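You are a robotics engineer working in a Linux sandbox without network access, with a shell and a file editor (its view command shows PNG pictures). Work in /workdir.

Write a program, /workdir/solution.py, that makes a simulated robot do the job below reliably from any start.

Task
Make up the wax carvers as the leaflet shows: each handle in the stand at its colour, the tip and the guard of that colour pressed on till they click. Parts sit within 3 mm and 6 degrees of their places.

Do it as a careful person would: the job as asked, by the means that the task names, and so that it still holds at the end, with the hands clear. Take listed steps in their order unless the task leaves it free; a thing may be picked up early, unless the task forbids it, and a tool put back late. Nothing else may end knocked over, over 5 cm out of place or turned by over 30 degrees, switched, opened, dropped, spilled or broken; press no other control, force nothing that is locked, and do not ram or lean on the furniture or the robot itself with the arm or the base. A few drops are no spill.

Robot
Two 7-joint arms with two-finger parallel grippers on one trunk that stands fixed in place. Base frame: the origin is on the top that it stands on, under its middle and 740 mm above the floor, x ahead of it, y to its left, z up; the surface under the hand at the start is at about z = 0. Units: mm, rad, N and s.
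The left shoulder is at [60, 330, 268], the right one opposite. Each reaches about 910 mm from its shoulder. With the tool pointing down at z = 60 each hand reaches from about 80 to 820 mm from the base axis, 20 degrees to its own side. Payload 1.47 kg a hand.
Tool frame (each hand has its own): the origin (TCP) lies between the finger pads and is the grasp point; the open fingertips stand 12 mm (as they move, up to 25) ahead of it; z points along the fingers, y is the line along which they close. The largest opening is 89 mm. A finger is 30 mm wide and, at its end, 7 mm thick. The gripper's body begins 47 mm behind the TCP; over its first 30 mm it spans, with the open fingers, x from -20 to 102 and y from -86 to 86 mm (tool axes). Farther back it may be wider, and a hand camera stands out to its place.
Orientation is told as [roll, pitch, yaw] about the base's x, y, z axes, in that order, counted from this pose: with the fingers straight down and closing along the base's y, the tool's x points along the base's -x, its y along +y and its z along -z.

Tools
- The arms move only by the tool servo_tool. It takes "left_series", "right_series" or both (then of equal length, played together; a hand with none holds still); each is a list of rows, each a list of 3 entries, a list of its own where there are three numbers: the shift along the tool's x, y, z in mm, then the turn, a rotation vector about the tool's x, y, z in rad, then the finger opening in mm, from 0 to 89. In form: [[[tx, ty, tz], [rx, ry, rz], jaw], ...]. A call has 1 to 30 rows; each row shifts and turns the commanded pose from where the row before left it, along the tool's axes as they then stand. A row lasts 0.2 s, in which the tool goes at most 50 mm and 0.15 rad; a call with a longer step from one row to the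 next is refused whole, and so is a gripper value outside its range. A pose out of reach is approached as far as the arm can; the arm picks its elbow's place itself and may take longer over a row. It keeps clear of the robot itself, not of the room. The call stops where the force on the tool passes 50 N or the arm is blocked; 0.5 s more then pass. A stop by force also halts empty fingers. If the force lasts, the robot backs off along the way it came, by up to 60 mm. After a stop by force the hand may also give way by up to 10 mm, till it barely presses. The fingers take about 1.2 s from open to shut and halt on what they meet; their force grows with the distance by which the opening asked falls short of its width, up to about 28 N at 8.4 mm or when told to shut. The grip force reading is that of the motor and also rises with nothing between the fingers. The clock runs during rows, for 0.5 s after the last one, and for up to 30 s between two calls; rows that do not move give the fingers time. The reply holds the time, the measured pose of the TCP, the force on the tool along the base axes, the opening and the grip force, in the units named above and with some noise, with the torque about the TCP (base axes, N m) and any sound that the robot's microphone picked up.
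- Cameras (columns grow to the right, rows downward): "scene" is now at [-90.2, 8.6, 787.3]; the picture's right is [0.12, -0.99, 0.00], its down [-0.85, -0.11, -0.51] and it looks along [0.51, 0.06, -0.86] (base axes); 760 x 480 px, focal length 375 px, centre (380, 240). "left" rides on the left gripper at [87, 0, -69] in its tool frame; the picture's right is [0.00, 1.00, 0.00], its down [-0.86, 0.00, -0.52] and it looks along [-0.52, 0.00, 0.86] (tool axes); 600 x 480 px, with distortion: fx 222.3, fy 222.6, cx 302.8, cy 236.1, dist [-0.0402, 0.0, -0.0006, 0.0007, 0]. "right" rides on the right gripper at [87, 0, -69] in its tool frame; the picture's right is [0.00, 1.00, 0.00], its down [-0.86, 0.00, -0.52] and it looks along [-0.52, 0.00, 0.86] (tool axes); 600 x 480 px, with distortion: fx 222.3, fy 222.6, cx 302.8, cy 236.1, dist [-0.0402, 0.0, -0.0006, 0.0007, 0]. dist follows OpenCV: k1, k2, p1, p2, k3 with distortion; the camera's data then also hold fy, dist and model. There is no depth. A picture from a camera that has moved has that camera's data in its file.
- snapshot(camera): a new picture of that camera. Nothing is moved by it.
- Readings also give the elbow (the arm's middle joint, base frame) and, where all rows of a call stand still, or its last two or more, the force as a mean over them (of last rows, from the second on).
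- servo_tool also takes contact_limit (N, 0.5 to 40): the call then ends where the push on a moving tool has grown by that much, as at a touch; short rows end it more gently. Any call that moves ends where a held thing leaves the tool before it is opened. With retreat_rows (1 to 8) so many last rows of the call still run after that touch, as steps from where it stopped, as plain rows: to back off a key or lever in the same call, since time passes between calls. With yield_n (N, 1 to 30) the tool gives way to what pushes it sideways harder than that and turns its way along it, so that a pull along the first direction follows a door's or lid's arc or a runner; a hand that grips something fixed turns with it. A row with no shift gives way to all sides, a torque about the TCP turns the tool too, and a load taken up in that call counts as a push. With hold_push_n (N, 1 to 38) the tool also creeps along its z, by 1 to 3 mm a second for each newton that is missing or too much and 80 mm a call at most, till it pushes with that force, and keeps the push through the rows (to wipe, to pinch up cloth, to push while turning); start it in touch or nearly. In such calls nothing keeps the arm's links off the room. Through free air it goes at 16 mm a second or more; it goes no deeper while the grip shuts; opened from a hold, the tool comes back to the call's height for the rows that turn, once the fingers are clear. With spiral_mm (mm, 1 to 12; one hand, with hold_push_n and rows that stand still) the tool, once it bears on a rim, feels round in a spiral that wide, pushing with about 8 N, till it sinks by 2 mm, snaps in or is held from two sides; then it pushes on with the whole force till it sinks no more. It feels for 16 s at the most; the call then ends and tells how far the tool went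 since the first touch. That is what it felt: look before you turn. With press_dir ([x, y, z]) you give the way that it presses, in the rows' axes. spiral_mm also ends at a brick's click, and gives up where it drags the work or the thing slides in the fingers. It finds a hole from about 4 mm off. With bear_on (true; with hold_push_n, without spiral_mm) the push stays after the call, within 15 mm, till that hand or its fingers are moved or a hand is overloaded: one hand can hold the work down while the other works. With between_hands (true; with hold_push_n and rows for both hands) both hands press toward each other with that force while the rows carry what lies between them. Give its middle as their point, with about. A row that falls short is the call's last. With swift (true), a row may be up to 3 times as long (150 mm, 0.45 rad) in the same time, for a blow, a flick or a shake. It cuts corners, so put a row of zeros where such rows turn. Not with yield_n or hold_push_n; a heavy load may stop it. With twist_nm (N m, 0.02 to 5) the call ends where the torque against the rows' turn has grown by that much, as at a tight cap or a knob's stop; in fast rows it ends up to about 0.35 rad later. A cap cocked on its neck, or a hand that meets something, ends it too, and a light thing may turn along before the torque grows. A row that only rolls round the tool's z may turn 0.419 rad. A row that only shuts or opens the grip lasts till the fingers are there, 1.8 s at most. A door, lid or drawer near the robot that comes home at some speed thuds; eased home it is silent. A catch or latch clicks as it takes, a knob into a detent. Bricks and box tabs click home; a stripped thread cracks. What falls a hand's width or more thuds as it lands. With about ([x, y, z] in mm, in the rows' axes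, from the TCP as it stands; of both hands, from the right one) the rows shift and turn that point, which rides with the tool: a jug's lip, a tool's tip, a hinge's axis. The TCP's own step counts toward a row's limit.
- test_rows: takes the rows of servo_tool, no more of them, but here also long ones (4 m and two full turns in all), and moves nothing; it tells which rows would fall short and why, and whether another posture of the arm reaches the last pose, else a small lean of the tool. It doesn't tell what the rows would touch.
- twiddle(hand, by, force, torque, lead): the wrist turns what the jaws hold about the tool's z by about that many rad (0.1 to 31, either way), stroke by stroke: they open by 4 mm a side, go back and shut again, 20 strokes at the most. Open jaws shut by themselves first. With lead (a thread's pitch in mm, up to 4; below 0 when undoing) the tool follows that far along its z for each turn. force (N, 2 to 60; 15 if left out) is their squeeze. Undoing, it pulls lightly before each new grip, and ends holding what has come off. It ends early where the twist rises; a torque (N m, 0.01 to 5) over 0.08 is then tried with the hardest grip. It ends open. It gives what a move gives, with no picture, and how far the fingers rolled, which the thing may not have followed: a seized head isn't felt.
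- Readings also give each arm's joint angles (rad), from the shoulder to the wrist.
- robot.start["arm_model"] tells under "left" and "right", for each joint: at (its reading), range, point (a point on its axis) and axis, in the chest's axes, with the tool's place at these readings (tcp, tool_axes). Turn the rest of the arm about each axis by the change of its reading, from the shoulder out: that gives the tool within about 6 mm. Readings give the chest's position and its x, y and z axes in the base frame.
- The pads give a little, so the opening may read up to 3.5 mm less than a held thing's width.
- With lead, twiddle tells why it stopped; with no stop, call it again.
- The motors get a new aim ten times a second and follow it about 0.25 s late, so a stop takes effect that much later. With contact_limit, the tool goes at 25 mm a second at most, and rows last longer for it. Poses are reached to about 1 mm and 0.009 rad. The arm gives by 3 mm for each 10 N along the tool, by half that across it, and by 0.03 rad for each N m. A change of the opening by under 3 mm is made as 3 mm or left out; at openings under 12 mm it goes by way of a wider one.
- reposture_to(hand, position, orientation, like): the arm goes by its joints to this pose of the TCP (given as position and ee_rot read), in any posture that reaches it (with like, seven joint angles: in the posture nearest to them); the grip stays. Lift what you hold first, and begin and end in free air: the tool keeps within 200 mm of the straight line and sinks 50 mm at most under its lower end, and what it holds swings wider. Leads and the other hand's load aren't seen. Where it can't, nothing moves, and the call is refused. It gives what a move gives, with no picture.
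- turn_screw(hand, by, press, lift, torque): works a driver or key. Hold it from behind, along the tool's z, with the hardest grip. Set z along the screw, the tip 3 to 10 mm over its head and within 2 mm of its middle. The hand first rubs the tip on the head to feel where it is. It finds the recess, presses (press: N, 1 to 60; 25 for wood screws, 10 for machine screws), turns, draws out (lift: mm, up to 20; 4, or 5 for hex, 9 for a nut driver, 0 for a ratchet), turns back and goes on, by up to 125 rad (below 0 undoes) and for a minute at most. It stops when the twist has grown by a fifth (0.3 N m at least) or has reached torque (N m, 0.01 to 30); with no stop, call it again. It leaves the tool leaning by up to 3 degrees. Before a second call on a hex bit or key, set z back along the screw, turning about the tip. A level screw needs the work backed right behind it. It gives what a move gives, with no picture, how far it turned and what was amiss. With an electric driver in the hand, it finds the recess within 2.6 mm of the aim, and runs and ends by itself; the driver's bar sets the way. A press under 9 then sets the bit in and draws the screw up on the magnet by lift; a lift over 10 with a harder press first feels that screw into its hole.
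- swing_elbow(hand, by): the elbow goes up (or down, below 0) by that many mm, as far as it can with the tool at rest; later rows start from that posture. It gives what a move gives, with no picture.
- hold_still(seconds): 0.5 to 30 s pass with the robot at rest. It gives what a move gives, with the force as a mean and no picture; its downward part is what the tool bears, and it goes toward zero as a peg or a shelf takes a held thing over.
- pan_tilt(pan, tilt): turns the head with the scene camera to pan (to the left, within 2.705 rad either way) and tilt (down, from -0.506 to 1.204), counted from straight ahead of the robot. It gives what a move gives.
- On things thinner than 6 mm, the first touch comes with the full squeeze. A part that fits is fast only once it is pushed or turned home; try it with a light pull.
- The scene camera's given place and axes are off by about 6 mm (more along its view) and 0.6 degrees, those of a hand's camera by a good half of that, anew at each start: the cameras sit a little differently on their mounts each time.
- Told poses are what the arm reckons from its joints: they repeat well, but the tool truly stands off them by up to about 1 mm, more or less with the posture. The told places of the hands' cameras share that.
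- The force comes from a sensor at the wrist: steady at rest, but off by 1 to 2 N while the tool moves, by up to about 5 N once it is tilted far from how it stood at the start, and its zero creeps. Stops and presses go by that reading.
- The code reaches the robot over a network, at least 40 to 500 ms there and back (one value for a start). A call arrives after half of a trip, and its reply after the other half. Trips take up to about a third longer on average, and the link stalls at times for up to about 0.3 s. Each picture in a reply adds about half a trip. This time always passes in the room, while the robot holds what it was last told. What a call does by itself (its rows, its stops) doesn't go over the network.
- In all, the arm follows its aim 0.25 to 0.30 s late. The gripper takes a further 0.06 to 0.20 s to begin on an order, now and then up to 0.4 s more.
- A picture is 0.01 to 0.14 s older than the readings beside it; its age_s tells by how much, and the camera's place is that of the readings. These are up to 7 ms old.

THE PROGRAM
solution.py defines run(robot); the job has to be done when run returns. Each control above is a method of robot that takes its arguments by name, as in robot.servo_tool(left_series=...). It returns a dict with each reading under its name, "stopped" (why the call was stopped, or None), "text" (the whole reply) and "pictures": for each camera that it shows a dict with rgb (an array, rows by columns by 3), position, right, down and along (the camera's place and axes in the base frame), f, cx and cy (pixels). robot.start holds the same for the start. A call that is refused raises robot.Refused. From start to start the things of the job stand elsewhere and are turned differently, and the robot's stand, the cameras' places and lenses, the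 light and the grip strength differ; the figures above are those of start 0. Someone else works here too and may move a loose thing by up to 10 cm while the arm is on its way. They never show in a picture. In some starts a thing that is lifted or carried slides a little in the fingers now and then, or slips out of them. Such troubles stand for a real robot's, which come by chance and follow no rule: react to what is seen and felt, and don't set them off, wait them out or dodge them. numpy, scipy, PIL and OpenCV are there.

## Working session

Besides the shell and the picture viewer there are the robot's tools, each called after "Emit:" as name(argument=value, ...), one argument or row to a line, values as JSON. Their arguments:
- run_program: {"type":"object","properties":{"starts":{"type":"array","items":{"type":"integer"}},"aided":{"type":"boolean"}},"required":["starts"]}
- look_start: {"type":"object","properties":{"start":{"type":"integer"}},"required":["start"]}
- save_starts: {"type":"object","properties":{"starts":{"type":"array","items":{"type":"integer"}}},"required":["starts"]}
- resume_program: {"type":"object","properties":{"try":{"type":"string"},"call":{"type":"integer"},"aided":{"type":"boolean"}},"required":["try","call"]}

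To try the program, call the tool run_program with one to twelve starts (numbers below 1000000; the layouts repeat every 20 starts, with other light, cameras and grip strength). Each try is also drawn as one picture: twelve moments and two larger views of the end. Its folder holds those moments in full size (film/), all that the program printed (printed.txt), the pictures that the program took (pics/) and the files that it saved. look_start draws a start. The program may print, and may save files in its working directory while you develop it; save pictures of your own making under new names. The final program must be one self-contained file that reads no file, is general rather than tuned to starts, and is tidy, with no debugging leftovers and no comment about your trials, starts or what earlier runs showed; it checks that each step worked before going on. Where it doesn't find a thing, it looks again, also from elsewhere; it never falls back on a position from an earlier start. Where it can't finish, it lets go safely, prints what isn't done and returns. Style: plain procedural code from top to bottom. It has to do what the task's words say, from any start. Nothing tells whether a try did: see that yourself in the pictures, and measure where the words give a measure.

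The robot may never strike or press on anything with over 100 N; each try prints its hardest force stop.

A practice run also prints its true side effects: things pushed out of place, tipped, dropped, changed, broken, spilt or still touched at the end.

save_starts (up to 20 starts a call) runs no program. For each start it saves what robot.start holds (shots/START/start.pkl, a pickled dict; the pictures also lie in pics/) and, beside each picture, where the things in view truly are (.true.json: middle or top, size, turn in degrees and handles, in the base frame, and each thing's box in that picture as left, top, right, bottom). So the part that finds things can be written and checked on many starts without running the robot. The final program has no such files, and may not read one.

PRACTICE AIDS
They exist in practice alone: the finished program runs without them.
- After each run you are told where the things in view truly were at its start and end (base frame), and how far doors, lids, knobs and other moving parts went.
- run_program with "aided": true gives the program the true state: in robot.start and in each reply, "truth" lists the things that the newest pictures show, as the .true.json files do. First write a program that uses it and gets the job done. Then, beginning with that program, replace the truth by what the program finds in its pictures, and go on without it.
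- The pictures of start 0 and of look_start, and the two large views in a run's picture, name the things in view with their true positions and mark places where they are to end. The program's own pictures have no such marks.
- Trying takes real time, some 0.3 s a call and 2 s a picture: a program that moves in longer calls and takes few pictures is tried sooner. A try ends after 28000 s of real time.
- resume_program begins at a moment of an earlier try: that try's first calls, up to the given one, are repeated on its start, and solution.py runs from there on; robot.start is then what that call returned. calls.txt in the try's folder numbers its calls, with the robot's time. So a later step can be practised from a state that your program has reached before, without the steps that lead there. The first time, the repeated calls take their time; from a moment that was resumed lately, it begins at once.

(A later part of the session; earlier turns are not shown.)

```bash
cd /workdir && wc -l src/*.py && cat src/85_work.py
```

```text
    98 src/10_head.py
    51 src/15_parts.py
   128 src/20_arm.py
   220 src/30_move.py
   118 src/40_see.py
   119 src/50_room.py
   293 src/60_find.py
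   244 src/70_plan.py
   169 src/80_look.py
   355 src/85_work.py
   120 src/90_run.py
  1915 total


# ---------------------------------------------------------------- handling the parts

AWKWARD = 14.0   # the cost of a grip from which it is better to nudge the part clear first
MOST_NUDGES = 5


def held_pose(part):
    position, axes = measured_pose(part["hand"])
    return position + axes @ part["grip"][0], axes @ part["grip"][1]


def note_grip(part, hand, grip):
    part.update(hand=hand, grip=grip)
    arms[hand]["load"] = part_balls(dict(part, foot=grip[0], axis=grip[1]))


def note_release(part):
    """Notes that a part has left the hand, where the hand had it."""
    part["foot"], part["axis"] = held_pose(part)
    arms[part.pop("hand")]["load"] = NO_BALLS


def is_held(part):
    return "hand" in part and link["reply"][part["hand"] + "_width"] > WIDTH[part["kind"]] - 5


def check_held(part):
    if not is_held(part):
        raise RuntimeError("it slipped from the fingers")


def fit_held(part, views):
    """Measures how a held part sits between the pads, where it can only slide and turn along them."""
    check_held(part)
    position, axes = measured_pose(part["hand"])
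    foot, axis = held_pose(part)
    pinch = foot + axis * ((position + 12 * axes[:, 2] - foot) @ axis)

    def fitted(guess, shift, tilt):
        return refine(guess, views, [shift * axes[:, 0], shift * axes[:, 2], 0.4 * axes[:, 1]], [tilt * axes[:, 1]], pinch)
    guess = dict(part, foot=foot, axis=axis, trust=0.5)
    fits = [fitted(guess, 1.5, 0.03)] + [fitted(fitted(guess, 5, tilt), 1.5, 0.03) for tilt in (0.03, 0.3)[:len(views)]]
    fit = max(fits, key=lambda fit: fit["match"] - 0.003 * np.linalg.norm(fit["foot"] - foot))
    note_grip(part, part["hand"], (axes.T @ (fit["foot"] - position), axes.T @ fit["axis"]))
    return fit


def follow_slide(part, view):
    """Measures in the holding hand's own picture how a hanging part has shifted in the fingers. Returns whether that explains the picture."""
    check_held(part)
    (foot, axis), axes = held_pose(part), measured_pose(part["hand"])[1]
    ways = np.array([part["grip"][1], np.cross(part["grip"][1], Y), Y])
    asides, doubt = (np.arange(-3.5, 3.6, 0.5), 0.012) if part["kind"] == "tip" else ([0], 0.004)
    shifts = np.stack(np.meshgrid(np.arange(-20, 6.1, 0.5), asides, [-0.4, 0.4]), -1).reshape(-1, 3)
    matches = outline_match(view, dict(part, trust=0.5), foot + shifts @ ways @ axes.T, np.tile(axis, (len(shifts), 1)), 1.2)
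    shift = shifts[np.argmax(matches - doubt * np.abs(np.maximum(shifts[:, 0], -4)) - 0.008 * np.abs(shifts[:, 1]))] * [1, 1, 0]
    link["dbg"] = (*shift[:2], matches.max())
    note_grip(part, part["hand"], (part["grip"][0] + shift @ ways, part["grip"][1]))
    return matches.max() > 0.42 and shift[0] < 6


def steer(hand, pose, **options):
    """Glides so that the measured pose, not the commanded one, becomes the one given."""
    (aim, aim_axes), (position, axes) = arms[hand]["aim"], measured_pose(hand)
    return glide(hand, pose[0] + aim - position, pose[1] @ axes.T @ aim_axes, **options)


def nudge(part, worth):
    """Rolls or pushes a lying part some way out from what hems it in. Returns whether there was a way to try that."""
    stroke = plan_nudge(part, worth) if part["axis"][2] < 0.5 else None
    if stroke is None:
        return False
    hand, rolling, first, last, moved = stroke
    park(OTHER[hand])
    set_jaw(hand, 0)
    if not travel(hand, [raised(first, 50), first, last]):
        return False
    steer(hand, raised(first, 18), step=8, contact_limit=5)
    touched = steer(hand, raised(first, -3 * rolling), step=1.5, contact_limit=3)
    if measured_pose(hand)[0][2] < first[0][2] + 2.5 and (touched or not rolling):
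        stopped = glide(hand, arms[hand]["aim"][0] + last[0] - first[0], **(dict(step=2, hold_push_n=4) if rolling else dict(step=5, contact_limit=8)))
        command("hold_still", seconds=0.5)
        arms[hand]["aim"] = measured_pose(hand)
        part.update(foot=moved["foot"] + bool(stopped) * (arms[hand]["aim"][0] - last[0]) * [1, 1, 0], axis=moved["axis"])
    glide(hand, arms[hand]["aim"][0] + 8 * Z, step=2)
    glide(hand, arms[hand]["aim"][0] + 42 * Z)
    return True


def pick_up(part, first):
    """Looks closely at a part, nudges it clear if need be, takes it and lifts it. Returns what can follow."""
    for nudges in range(MOST_NUDGES + 1):
        views = look_twice(middle_of(part), 160, first)
        if len(views) < 2:
            raise RuntimeError("no hand gets a close look at it")
        refresh(part, views)
        if "foot" not in part:
            raise RuntimeError("it is no longer where it was")
        plan = plan_pick(part)
        if plan and plan[0] < AWKWARD or nudges == MOST_NUDGES or not nudge(part, plan[0] - 2 if plan and not part["failed"] else np.inf):
            break
    if plan is None:
        raise RuntimeError("there is no room to take it")
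    _, hand, use, grip, jaw, toward = plan
    part["failed"].append((hand, grip[1]))
    park(OTHER[hand])
    set_jaw(hand, jaw)
    pose = pose_for(grip, part["foot"], part["axis"], toward)
    if not travel(hand, [drawn_back(pose), pose]):
        raise RuntimeError("there is no clear way to it")
    fit = refine(part, [snap(hand)], [1.5 * X, 1.5 * Y], [] if is_end_on(grip) else [0.03 * Z])
    if fit["match"] < 0.7 * LEAST_MATCH:
        forget(part)
        raise RuntimeError("it is no longer where it was")
    part.update(fit)
    pose = pose_for(grip, part["foot"], part["axis"], toward)
    steer(hand, drawn_back(pose, 50))
    if not steer(hand, drawn_back(pose, 8), contact_limit=7):
        steer(hand, pose, step=2.5, contact_limit=6)
    short = np.linalg.norm(measured_pose(hand)[0] - pose[0])
    if short > 3.5:
        raise RuntimeError("the fingers met something on the way to it")
    width = set_jaw(hand, 0)
    if abs(width + 1 - (63 if jaw > 63 else WIDTH[part["kind"]])) > 3.5:
        set_jaw(hand, jaw)
        raise RuntimeError("the fingers didn't get hold of it")
    part["failed"] = []
    note_grip(part, hand, (grip[0] + Z * ((pose[0] - measured_pose(hand)[0]) @ pose[1][:, 2]), grip[1]))
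    glide(hand, arms[hand]["aim"][0] + 25 * Z, step=8)
    glide(hand, arms[hand]["aim"][0] + 45 * Z)
    check_held(part)
    return use


def set_down(part):
    """Puts a held part down on a free piece of the table, in reach of both hands."""
    hand, (foot, axis) = part["hand"], part["grip"]
    middle = foot + axis * SHAPES[part["kind"]][-1][1] / 2
    places = level_grid((340, 0), (200, 420), 0, 20).reshape(-1, 3)
    room = np.minimum(gap_to_solids(specks(places + 4 * Z), [solid for solid in solids() if solid is not world["solids"]["table"]]),
                      gap_to_balls(specks(places), np.vstack([NO_BALLS, *map(part_balls, resting_parts())])))
    reach = np.array([np.linalg.norm((places - arms[each]["points"][0])[:, :2], axis=1) for each in HANDS]).min(0)
    cost = np.maximum(75 - room, 0) + np.maximum(270 - reach, 0) / 3 + np.linalg.norm(places - arms[hand]["aim"][0], axis=1) / 25
    balls = np.vstack([finger_balls(link["reply"][hand + "_width"]), part_balls(dict(part, foot=foot, axis=axis))])
    for place in places[np.argsort(cost)][:25]:
        for swing in (0, 0.8, -0.8):
            toward = heading(outward(hand, place) + swing)
            axes = pose_for(part["grip"], place, Z, toward)[1] if is_end_on(part["grip"]) else pose_for(part["grip"], place, toward, Z)[1]
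            axes = axes if axes[:, 0] @ toward > -0.3 else turn(np.pi * Z) @ axes
            position = (place - axes @ middle) * [1, 1, 0] - (balls[:, :3] @ axes[2] - balls[:, 3]).min() * Z
            pose = (position, axes)
            if thing_gap(placed(PALM, *pose)) > 8 and travel(hand, [raised(pose, 60), pose]):
                if not steer(hand, raised(pose, 14), step=5, contact_limit=5):
                    steer(hand, raised(pose, -2), step=2, contact_limit=3)
                note_release(part)
                set_jaw(hand, min(link["reply"][hand + "_width"] + 12, 89))
                glide(hand, drawn_back(arms[hand]["aim"], 60)[0], step=20)
                return
    raise RuntimeError("there is no room to put it down")


def is_reversed(part, views):
    """Whether a held yellow handle has its socket, which tells its ends apart for sure, at the end taken for its foot."""
    if (part["kind"], part["colour"]) != ("handle", "yellow"):
        return False
    foot, axis = held_pose(part)
    seen = [[find_socket(view, end, axis) is not None for view in views if unit(view["position"] - end) @ facing > 0.3 and in_picture(view, end, 20)]
            for end, facing in ((foot, -axis), (foot + 97 * axis, axis))]
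    return not any(seen[1]) and (any(seen[0]) or len(seen[1]) > 0)


def hand_over(part):
    """Holds a part out, and the other hand takes it end on. Returns False if there is no way to do that from this grip."""
    giver, taker = part["hand"], OTHER[part["hand"]]
    for _ in range(3):
        park(taker)
        meeting = plan_meeting(giver, part, part["grip"])
        if meeting is None:
            return False
        giving, waiting, grip, jaw, toward = meeting
        if not go_to_posture(giver, giving):
            return False
        check_held(part)
        set_jaw(taker, jaw)
        planned = pose_for(grip, *held_pose(part), toward)
        if not go_to_posture(taker, waiting):
            return False
        views = [snap(giver), snap(taker)]
        fit_held(part, views)
        if is_reversed(part, views):
            note_grip(part, giver, (part["grip"][0] + 97 * part["grip"][1], -part["grip"][1]))
            continue
        pose = pose_for(grip, *held_pose(part), toward)
        if np.linalg.norm(turn_between(planned[1], pose[1])) < 0.25:
            break
    else:
        return False
    holding = placed(finger_balls(WIDTH[part["kind"]]), *measured_pose(giver))
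    shy = next((shy for shy in range(13) if gap_to_balls(placed(finger_balls(jaw), *drawn_back(pose, shy)), holding) > 1), None)
    if shy is None or part["kind"] == "tip" and shy > 3:
        return False
    pose = drawn_back(pose, shy)
    steer(taker, drawn_back(pose, 48))
    steer(taker, pose, contact_limit=6)
    if np.linalg.norm(measured_pose(taker)[0] - pose[0]) > 6 or abs(set_jaw(taker, 0) + 1 - WIDTH[part["kind"]]) > 3.5:
        set_jaw(taker, jaw)
        glide(taker, drawn_back(pose)[0])
        raise RuntimeError("the other hand didn't get hold of it")
    foot, axis = held_pose(part)
    position, axes = measured_pose(taker)
    arms[giver]["load"] = NO_BALLS
    note_grip(part, taker, (axes.T @ (foot - position) * [1, 0, 1], unit(axes.T @ axis * [1, 0, 1])))
    set_jaw(giver, WIDTH[part["kind"]] + 16)
    glide(giver, drawn_back(arms[giver]["aim"], 50)[0], step=20)
    check_held(part)
    return True


def upright_at(part, place, z, toward):
    """The tool's pose that has a held part upright over a place, with its foot at z."""
    return pose_for(part["grip"], place * [1, 1, 0] + z * Z, Z, toward)


def foot_height(part):
    return held_pose(part)[0][2]


def lower_in(part, toward):
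    """Lowers a handle into its hole or a guard over its tip, feeling round where it meets an edge. Returns whether it got in."""
    hand, kind, hole = part["hand"], part["kind"], hole_of(part["hand"], part)
    inside = SEAT[kind] + (6 if kind == "handle" else 8)
    steer(hand, upright_at(part, hole, RIM[kind] + 7, toward), step=8)
    if not steer(hand, upright_at(part, hole, RIM[kind] - 5, toward), step=1.5, contact_limit=5):
        steer(hand, upright_at(part, hole, SEAT[kind] + 3, toward), step=3, contact_limit=6)
    if foot_height(part) > inside:
        check_held(part)
        command("servo_tool", **{hand + "_series": [[[0, 0, 0], [0, 0, 0], 0.0]] * 5}, hold_push_n=10, press_dir=(-part["grip"][1]).tolist(), spiral_mm=5)
        arms[hand]["aim"] = measured_pose(hand)
    check_held(part)
    return SEAT[kind] - 7 < foot_height(part) < inside


def socket_under(tip, toward):
    """Holds a tip above its handle and looks for the socket. Returns its place, or None if the handle has come up with the tip."""
    hand, top = tip["hand"], hole_of(tip["hand"], tip) + RIM["tip"] * Z
    steer(hand, upright_at(tip, held_pose(tip)[0] if foot_height(tip) < RIM["tip"] else top, RIM["tip"] + 20, toward), step=6)
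    return find_socket(snap(hand), top, Z)


def tap_in(tip, toward):
    """Tries a tip's foot at and round the place where its socket is seen; sliding would drag the handle along. Returns whether it got in."""
    hand, middle, seen = tip["hand"], hole_of(tip["hand"], tip), False
    for along, aside in ((0, 0), (1.3, 0), (-1.3, 0), (0.6, 1.1), (-0.6, -1.1), (2.6, 0), (-2.6, 0), (-0.6, 1.1), (0.6, -1.1)):
        socket = socket_under(tip, toward)
        stuck, seen = seen and socket is None, socket is not None
        if not stuck:
            place = (socket if seen else middle) + along * toward + aside * np.cross(Z, toward)
        steer(hand, upright_at(tip, place, RIM["tip"] + 4, toward), step=4, contact_limit=10)
        touched = steer(hand, upright_at(tip, place, SEAT["tip"] - 4, toward), step=1, contact_limit=7)
        check_held(tip)
        if link["clicked"] or not touched or stuck or foot_height(tip) < RIM["tip"] - 2.5:
            return link["clicked"] or bool(touched)
    return False


def press_home(hand):
    """Pushes down a little further each time until a click is heard, the push is at its limit or the part only slides. Then eases off."""
    aim, start, rest = arms[hand]["aim"][0], measured_pose(hand)[0], link["reply"][hand + "_ft_force"][2]
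    for depth in np.arange(2.5, 35.1, 2.5):
        if link["clicked"] or link["reply"][hand + "_ft_force"][2] - rest > 36 or (start - measured_pose(hand)[0])[2] > 8:
            break
        glide(hand, aim - depth * Z)
    if arms[hand]["aim"][0][2] < aim[2]:
        glide(hand, aim - (start - measured_pose(hand)[0]) * Z, step=8)


def stays_in(tip, toward):
    """After a push without a click: lifts a tip to see whether it is in its socket, and if so lowers it again."""
    place = held_pose(tip)[0]
    if socket_under(tip, toward) is not None:
        return False
    return bool(steer(tip["hand"], upright_at(tip, place, SEAT["tip"] - 8, toward), step=2, contact_limit=8))


def press_on_top(hand, part, toward):
    """Presses a guard by its dome or a tip by its collar with the fingertips, for they slide between the pads under a hard push."""
    height, wide, narrow = {"guard": (63, 0, 0), "tip": (25, OPENINGS["tip"][0], 6)}[part["kind"]]
    top = hole_of(hand, part) + (SEAT[part["kind"]] + height) * Z
    set_jaw(hand, wide)
    for pitch in (0, 12, -12, 25, -25):
        pose = pose_for(grip_at(pitch, 0, 25, 11.5 * np.sign(pitch)), top, Z, toward)
        if travel(hand, [raised(pose, 45), pose]):
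            steer(hand, raised(pose, 12), step=5, contact_limit=5)
            set_jaw(hand, narrow)
            if steer(hand, raised(pose, -5), step=1.5, contact_limit=5):
                press_home(hand)
            set_jaw(hand, wide)
            steer(hand, raised(pose, 50), step=15)
            return


def set_in(part):
    """Brings a part that is held end on over its place, sets it in and lets go. Returns False if its grip doesn't allow that."""
    hand, watcher, kind = part["hand"], OTHER[part["hand"]], part["kind"]
    toward = plan_setting(hand, part, part["grip"])
    if toward is None:
        return False
    hole, above = hole_of(hand, part), RIM[kind] + 22
    poses = [upright_at(part, hole, z, toward) for z in (above, SEAT[kind])]
    if not travel(hand, poses):
        park(watcher)
        if not travel(hand, poses):
            raise RuntimeError("there is no clear way to the stand")
    link["clicked"], watching = False, False
    for attempt in range(4):
        if attempt or not follow_slide(part, snap(hand)):
            watching = watching or watch(watcher, [hole + above * Z], toward)
            fit_held(part, [snap(each) for each in (hand, watcher)[:1 + watching]])
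        if not is_end_on(part["grip"]) or plan_posture(hand, [upright_at(part, hole, z, toward) for z in (above, SEAT[kind])]) is None:
            return False
        steer(hand, upright_at(part, hole, above, toward), step=10)
        if tap_in(part, toward) if kind == "tip" else lower_in(part, toward):
            if kind != "handle":
                press_home(hand)
            if kind != "tip" or link["clicked"] or attempt or stays_in(part, toward):
                break
        glide(hand, measured_pose(hand)[0] + (above - foot_height(part)) * Z, step=10)
    else:
        raise RuntimeError("it doesn't go in")
    sure = link["clicked"] and abs(foot_height(part) - SEAT[kind]) < 7
    note_release(part)
    part.update(foot=hole + SEAT[kind] * Z, axis=Z)
    set_jaw(hand, OPENINGS[kind][0])
    glide(hand, arms[hand]["aim"][0] + 65 * Z, step=15)
    if sure:
        part["home"] = True
    else:
        check_seat(hand, part, toward)
    if watching:
        park(hand)
    return True


def check_seat(hand, part, toward):
    """Presses on a part that has given no click, and looks whether it stands in its place."""
    for _ in range(3):
        if part["kind"] != "handle" and not link["clicked"]:
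            press_on_top(hand, part, toward)
    view = snap(hand)
    if not (part["kind"] == "handle" and shows_socket(part, [view])) and not is_seen(part, [view] + look_twice(middle_of(part), 200, hand)):
        forget(part)
        raise RuntimeError("it isn't to be seen in its place")
    part.update(home=True, silent=part["kind"] != "handle" and not link["clicked"])
```

```bash
cd /workdir && cat src/10_head.py src/15_parts.py src/90_run.py && cat dev/build.sh dev/trace.py
```

```text
"""Makes up the wax carvers: handles into the stand, then the tips, then the guards.

Parts that lie are picked from above by one hand and passed to the other, which takes them end on.
Every part is set in with an upright hand, guided by the hand cameras and by touch.
Lengths are in mm and places in the base frame, unless a name or a comment says otherwise.
"""
from itertools import product

import cv2
import numpy as np
from scipy import ndimage
from scipy.optimize import least_squares, linear_sum_assignment
from scipy.spatial.transform import Rotation

HANDS = ("left", "right")
OTHER = {"left": "right", "right": "left"}
X, Y, Z = np.eye(3)
TOOL_DOWN = np.diag([-1.0, 1.0, -1.0])
NO_BALLS = np.zeros((0, 4))
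DICE = np.random.default_rng(0)

link = {}      # the robot and its newest reply
arms = {}      # for each hand: its model, commanded pose, camera mount and load
world = {}     # what has been found in the room


# ---------------------------------------------------------------- geometry

def unit(v):
    v = np.asarray(v, float)
    return v / np.maximum(np.linalg.norm(v, axis=-1, keepdims=True), 1e-12)


def turn(rotvec):
    return Rotation.from_rotvec(rotvec).as_matrix()


def turn_between(a, b):
    """Rotation vector that takes the frame a to the frame b, in the base's axes."""
    return Rotation.from_matrix(b @ a.T).as_rotvec()


def heading(angle):
    return np.array([np.cos(angle), np.sin(angle), 0.0])


def frame(x, z):
    """Axes, as columns, with this z and with x as near to the given one as it can be."""
    z = unit(z)
    x = unit(x - z * (x @ z))
    return np.column_stack([x, np.cross(z, x), z])


def across(axis):
    """Two directions square to an axis and to each other."""
    return frame(np.eye(3)[np.argmin(np.abs(axis))], axis).T[:2]


def beads(a, b, radius, step=None):
    """A rod from a to b as a row of balls [x, y, z, radius]."""
    a, b = np.asarray(a, float), np.asarray(b, float)
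    count = int(np.ceil(np.linalg.norm(b - a) / (step or 0.8 * radius))) + 1
    return np.column_stack([np.linspace(a, b, count), np.full(count, radius)])


def placed(balls, position, axes):
    return np.column_stack([balls[:, :3] @ axes.T + position, balls[:, 3]])


def specks(points):
    """Each point as a set of one ball without size."""
    return np.insert(np.asarray(points, float), 3, 0, -1)[..., None, :]


def block(middle, angle, length, width, top):
    """An upright box as its faces [normal, offset]; its length lies along the heading."""
    normals = np.array([heading(angle), -heading(angle), heading(angle + np.pi / 2), -heading(angle + np.pi / 2), Z])
    reach = np.array([length / 2, length / 2, width / 2, width / 2, top])
    return np.column_stack([normals, normals[:, :2] @ np.asarray(middle)[:2] + reach])


def gap_to_solids(balls, solids):
    """Least gap between balls (..., n, 4) and convex solids."""
    gap = np.full(balls.shape[:-2], 1e3)
    for faces in solids:
        outside = (balls[..., :3] @ faces[:, :3].T - faces[:, 3]).max(-1)
        gap = np.minimum(gap, (outside - balls[..., 3]).min(-1))
    return gap


def gap_to_balls(balls, others):
    """Least gap between balls (..., n, 4) and other balls (..., m, 4)."""
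    if others.shape[-2] == 0:
        return np.full(balls.shape[:-2], 1e3)
    a, b = balls[..., :3], others[..., :3]
    square = (a * a).sum(-1)[..., :, None] + (b * b).sum(-1)[..., None, :] - 2 * a @ np.swapaxes(b, -1, -2)
    return (np.sqrt(np.maximum(square, 0)) - balls[..., :, None, 3] - others[..., None, :, 3]).min((-1, -2))



# ---------------------------------------------------------------- the parts

COLOURS = ("red", "brown", "yellow", "blue", "purple")
# Each part as round lengths (from, to, radius, look), counted along its axis from its foot.
SHAPES = {"handle": ((0, 85, 6.5, "paint"), (85, 97, 5.0, "brass")),
          "tip": ((0, 11, 1.5, "steel"), (11, 25, 5.0, "paint"), (25, 43, 1.1, "steel"), (43, 54, 4.0, "blade")),
          "guard": ((0, 34, 8.0, "paint"), (34, 58, 8.0, "clear"), (58, 63, 8.0, "paint"))}
ROUNDING = {"handle": 2.0, "tip": 1.5, "guard": 1.0}   # radius of the edges at the ends of the paint
BOARDS = {"tip block": (200, 40, 20), "guard board": (200, 40, 12), "handle rest": (190, 70, 7)}   # length, width, height
STAND_TOP, HOLE_PITCH, DOT_OFFSET = 44.0, 48.0, 18.0
LEAFLET_WIDTH, LEAFLET_HEIGHT, LEAFLET_LEAN = 420.0, 270.0, np.radians(24)


def part_balls(part):
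    rods = []
    for low, high, radius, _ in SHAPES[part["kind"]]:
        inset = 0.6 * min(radius, (high - low) / 2)
        rods.append(beads(part["foot"] + (low + inset) * part["axis"], part["foot"] + (high - inset) * part["axis"], radius, max(radius, 4)))
    return np.vstack(rods)


def painted_length(part):
    return next(length[:3] for length in SHAPES[part["kind"]] if length[3] == "paint")


def middle_of(thing):
    """The middle of a part's main painted length, or of a board's underside."""
    return thing["foot"] + thing["axis"] * (0 if thing["kind"] in BOARDS else np.mean(painted_length(thing)[:2]))


def board_solids(board):
    """A board with its ribs or pegs; a board's axis lies along its length."""
    angle, aside = np.arctan2(board["axis"][1], board["axis"][0]), np.cross(Z, board["axis"])
    solids = [block(board["foot"], angle, *BOARDS[board["kind"]])]
    if board["kind"] == "handle rest":
        solids += [block(board["foot"] + side * aside, angle, 190, 8, 22) for side in (-25, 25)]
    if board["kind"] == "guard board":
        solids += [block(board["foot"] + along * board["axis"], angle, 9, 9, 28) for along in range(-80, 81, 40)]
    return solids


def solids():
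    return list(world["solids"].values()) + [solid for board in world["boards"].values() for solid in board_solids(board)]


def resting_parts(but=None):
    """The parts whose places are known and that no hand holds."""
    skipped = but and (but["kind"], but["colour"])
    return [part for key, part in world["parts"].items() if key != skipped and "foot" in part and "hand" not in part]


# ---------------------------------------------------------------- the job

MOST_TRIES = 5


def name_of(part):
    return f"the {part['colour']} {part['kind']}"


def recover():
    """After a setback: notes what has left the fingers, and draws each hand back from whatever it is close to."""
    command("hold_still", seconds=1.0)
    for part in world["parts"].values():
        if "hand" in part and not is_held(part):
            note_release(part)
            forget(part)
    for hand in sorted(HANDS, key=lambda hand: len(arms[hand]["load"])):
        pose, other = arms[hand]["aim"], OTHER[hand]
        balls = hand_balls(hand, pose)
        if not len(arms[hand]["load"]) and arms[hand]["jaw"] < 30:
            set_jaw(hand, max(link["reply"][hand + "_width"] + 6, 22))
        if min(thing_gap(balls), gap_to_balls(balls, hand_balls(other, arms[other]["aim"]))) < 20:
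            glide(hand, (raised(pose, 60) if len(arms[hand]["load"]) else drawn_back(pose, 60))[0], contact_limit=15)


def next_part(kind):
    """The part of a kind to take on next, and the hand for it: one that is held, else the least tried and then the easiest."""
    under = {"tip": "handle", "guard": "tip"}.get(kind)
    waiting = [part for part in world["parts"].values() if part["kind"] == kind and not part["home"] and part["tries"] < MOST_TRIES
               and (under is None or world["parts"][under, part["colour"]]["home"])]
    for part in waiting:
        if "hand" in part:
            return part, part["hand"]
    if any("foot" not in part for part in waiting):
        look_for_lost()
        for part in waiting:
            part["tries"] += "foot" not in part
    plans = []
    for part in sorted(waiting, key=lambda part: part["tries"]):
        plan = plan_pick(part) if "foot" in part else None
        plans.append((plan[0] + 3 * part["tries"], part, plan[1]) if plan else (100 + part["tries"], part, None))
        if plans[-1][0] < 4:
            break
    return min(plans, key=lambda plan: plan[0], default=(0, None, None))[1:]


def take_on(part, hand):
    """One try at bringing a part from where it is to its place. A part that can't go on as it is held is put down instead."""
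    if part.pop("unpressed", False):
        hand, link["clicked"] = nearer_hand(part["foot"]), False
        park(OTHER[hand])
        return check_seat(hand, part, X)
    if "hand" in part:
        use = "move" if part["tries"] % 3 == 0 else "set" if is_end_on(part["grip"]) else "move" if abs(part["grip"][1][1]) > 0.5 else "pass"
    elif "foot" in part:
        use = pick_up(part, hand)
    else:
        raise RuntimeError("it is nowhere to be seen")
    if use == "move" or use == "pass" and not hand_over(part) or not set_in(part):
        park(OTHER[part["hand"]])
        set_down(part)


def fit_all(kind):
    while True:
        part, hand = next_part(kind)
        if part is None:
            return
        part["tries"] += 1
        try:
            take_on(part, hand)
        except (RuntimeError, link["robot"].Refused) as trouble:
            print(f"setback with {name_of(part)}: {trouble}")
            recover()
            if "hand" in part and part["tries"] >= MOST_TRIES:
                set_down(part)


def inspect():
    """Looks at the uppermost part of each carver; one that isn't seen in its place, also from near by, counts as not done."""
    views = look_twice(world["stand"]["middle"] + 60 * Z, 240)
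    for colour in COLOURS:
        for part in (world["parts"][kind, colour] for kind in ("guard", "tip", "handle")):
            if part["home"] and (is_seen(part, views) or is_seen(part, views + look_twice(middle_of(part), 180))):
                break
            if part["home"]:
                forget(part)


def leave():
    """Puts down what is still held and takes both hands clear."""
    for step in [recover] + [lambda part=part: "hand" in part and set_down(part) for part in world["parts"].values()] + [lambda hand=hand: park(hand) for hand in HANDS * 2]:
        try:
            step()
        except (RuntimeError, link["robot"].Refused) as trouble:
            print(f"while clearing away: {trouble}")


def run(robot):
    link.update(robot=robot, reply=robot.start, clicked=False)
    world.update(parts={(kind, colour): {"kind": kind, "colour": colour, "home": False, "tries": 0, "failed": []} for kind in SHAPES for colour in COLOURS},
                 boards={}, solids={"table": np.array([[0, 0, 1, 0.0]])}, casts={}, mounts={})
    for hand in HANDS:
        read_arm_model(hand)
        arms[hand].update(aim=measured_pose(hand), jaw=89.0)
    try:
        survey()
        for _ in range(2):
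            for kind in SHAPES:
                fit_all(kind)
            inspect()
            if all(part["home"] for part in world["parts"].values()):
                break
    except (RuntimeError, robot.Refused) as trouble:
        print(f"had to stop: {trouble}")
    leave()
    left = [name_of(part) + " (in place, but it gave no click)" * part["home"] for part in world["parts"].values() if not part["home"] or part.get("silent")]
    print("not done: " + ", ".join(left) if left else "all five carvers are made up")
#!/bin/bash
cd /workdir
if [ "$1" = final ]; then cat src/*.py > solution.py; else cat src/*.py dev/trace.py $1 > solution.py; fi
python3 -c "import ast;ast.parse(open('solution.py').read())"; wc -l solution.py


# ================================================================ development trace (not part of the final program)
import pickle, time, traceback
np.set_printoptions(precision=1, suppress=True, linewidth=220)
_NAMES = dict(red='ball', brown='needle', yellow='loop', blue='hook', purple='spoon')
_LOG = open('log.txt', 'w'); _KEEP = []; _TRUTH = []
def _say(*a):
    print(f"[{link['reply']['clock']:.0f}]", *a, file=_LOG, flush=True)
_command = command
def command(name, **a):
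    try:
        r = _command(name, **a)
    except link['robot'].Refused as e:
        _say('   REFUSED', name, a.get('hand'), np.array(a.get('like', [0])).round(2).tolist(), 'from', posture(a['hand']).round(2).tolist() if 'hand' in a else '', str(e)[:90]); raise
    if name == 'snapshot':
        _TRUTH[:] = r.get('truth', []); link['pic'] = (a['camera'], r['pictures'][a['camera']])
    else:
        h = a.get('hand') or ('left' if 'left_series' in a else 'right')
        extra = [l[:170] for l in r['text'].split('\n') if l.strip() and not any(k in l for k in ('_joint angles', 'joints allow', 'elbow:', 'chest', 'head pan', 'ee_rot', '_position', '_ft_', '_width', '_grip_force', 'clock', 'mean force'))]
        extra = [l.split('; the commanded')[0].replace('the force on the tool changed by as much as was asked', 'contact') for l in extra]
        if 'pushes' in link: link['pushes'].append((round(r[h + '_position'][2], 1), round(r[h + '_ft_force'][2])))
        if extra and extra != ['heard: snap'] or 'hold_push_n' in a:
            _say('   ', name[:5], h, {k: v for k, v in a.items() if k in ('contact_limit', 'hold_push_n', 'spiral_mm')}, np.array(r[h + '_position']), 'F', np.array(r[h + '_ft_force']), 'w', r[h + '_width'], ' | '.join(extra))
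    return r
_develop = develop
def develop(camera, picture):
    return dict(_develop(camera, picture), raw=picture, truth=list(_TRUTH))
def _err(p, views):
    L = dict(handle=97, tip=50 if p['colour'] == 'red' else 54, guard=63)[p['kind']]; c = p['foot'] + p['axis'] * L / 2
    T = [t for v in views for t in v['truth'] if t['name'] == dict(handle=_NAMES[p['colour']] + ' carver handle', tip=_NAMES[p['colour']] + ' tip', guard='tip guard')[p['kind']]]
    if not T: return ''
    t = min(T, key=lambda t: np.linalg.norm(c - t['centre']))
    return f"err {c - t['centre']} tilt {np.degrees(np.arccos(np.clip(p['axis'][2], -1, 1))):.1f}/{t['tilt']}"
def _keep(tag, part, views):
    _KEEP.append(dict(tag=tag, part=dict(part), clock=link['reply']['clock'], reply={k: v for k, v in link['reply'].items() if k not in ('pictures', 'truth')},
                      holes={h: arms[h].get('holes') for h in HANDS}, views=[dict(cam=v['camera'], pic=dict(v['raw'], rgb=cv2.imencode('.png', v['raw']['rgb'])[1]), truth=v['truth']) for v in views]))
def _wrap(name, before=None, after=None):
    f = globals()[name]
    def g(*a, **k):
        if before: before(*a, **k)
        try:
            r = f(*a, **k)
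        except RuntimeError as e:
            _say('  !!', name, e); raise
        if after: after(r, *a, **k)
        return r
    globals()[name] = g
def _g(grip): return f"foot {grip[0]} pitch {np.degrees(np.arctan2(grip[1][0], -grip[1][2])):.1f}"
def _take(p, h):
    _say('==', name_of(p), 'try', p['tries'], h)
    if link['reply']['clock'] > 3600: raise ValueError('too long')
_wrap('take_on', _take)
def _rep(r, h, a):
    d = np.abs(posture(h) - a).max()
    if d > 0.3 and not was_refused(h, a[None])[0]: _say('   DEVIATED', h, a.round(2).tolist(), '->', posture(h).round(2).tolist())
_wrap('reposture', None, _rep)
_wrap('refresh', lambda p, v: _keep('refresh', p, v), lambda r, p, v: _say(' refresh', *((p['foot'], p['axis'].round(2).tolist(), round(p['match'], 2), _err(p, v)) if 'foot' in p else ['lost'])))
_wrap('pick_up', None, lambda r, p, f: _say(' picked', p['hand'], r, _g(p['grip']), 'w', link['reply'][p['hand'] + '_width']))
_wrap('fit_held', lambda p, v: (_keep('held', p, v), link.update(was=p['grip'])), lambda r, p, v: _say(' held', p['hand'], _g(link['was']), '->', _g(p['grip']), round(r['match'], 2), _err(r, v)))
_wrap('follow_slide', lambda p, v: _keep('slide', p, [v]), lambda r, p, v: _say(' slide', p['hand'], r, np.array(link['dbg']).round(2).tolist(), _g(p['grip']), _err(dict(p, foot=held_pose(p)[0], axis=held_pose(p)[1]), [v])))
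_wrap('is_seen', lambda p, v: _keep('seen', p, v), lambda r, p, v: _say(' seen', name_of(p), r, np.array(link['dbg'], float).round(2).tolist()))
_wrap('find_socket', None, lambda r, v, t, a: _say(' socket', None if r is None else r - t))
for _n in ('lower_in', 'tap_in'):
    _wrap(_n, None, lambda r, p, t: _say(' lowered', r, 'foot', held_pose(p)[0] - hole_of(p['hand'], p), 'click', link['clicked']))
_wrap('press_home', lambda h: link.update(pushes=[]), lambda r, h: _say(' pressed', link['clicked'], link.pop('pushes')))
_wrap('stays_in', None, lambda r, *a: _say(' stays in', r, link['clicked']))
_wrap('hand_over', None, lambda r, p: _say(' handed', r, measured_pose(p['hand'])[0]))
_wrap('nudge', lambda p, w: _say(' nudging', p['foot'], w), lambda r, p, w: _say(' nudged', r, p['foot']))
_wrap('set_down', None, lambda r, p: _say(' set down', p['foot']))
_wrap('press_on_top', None, lambda r, *a: _say(' pressed on top', link['clicked']))
_wrap('set_in', None, lambda r, p: _say(' set in', r))
_wrap('watch', None, lambda r, h, pl, b: _say(' watch', h, r, measured_pose(h)[0] - np.mean(pl, axis=0)))
_wrap('look_for_lost', lambda: lost_parts() and _say(' LOST', [name_of(p) for p in lost_parts()]))
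_wrap('survey', None, lambda r: _say('surveyed', world['stand']['middle'], {k: round(float(b['match']), 2) for k, b in world['boards'].items()}, [round(float(p.get('match', 0)), 2) for p in world['parts'].values()]))
_run = run
def run(robot):
    t0 = time.process_time()
    try:
        _run(robot)
    except Exception:
        _say(traceback.format_exc()); raise
    finally:
        _say('cpu', time.process_time() - t0)
        pickle.dump(dict(keep=_KEEP, start=robot.start, world=world), open('data.pkl', 'wb'))
```

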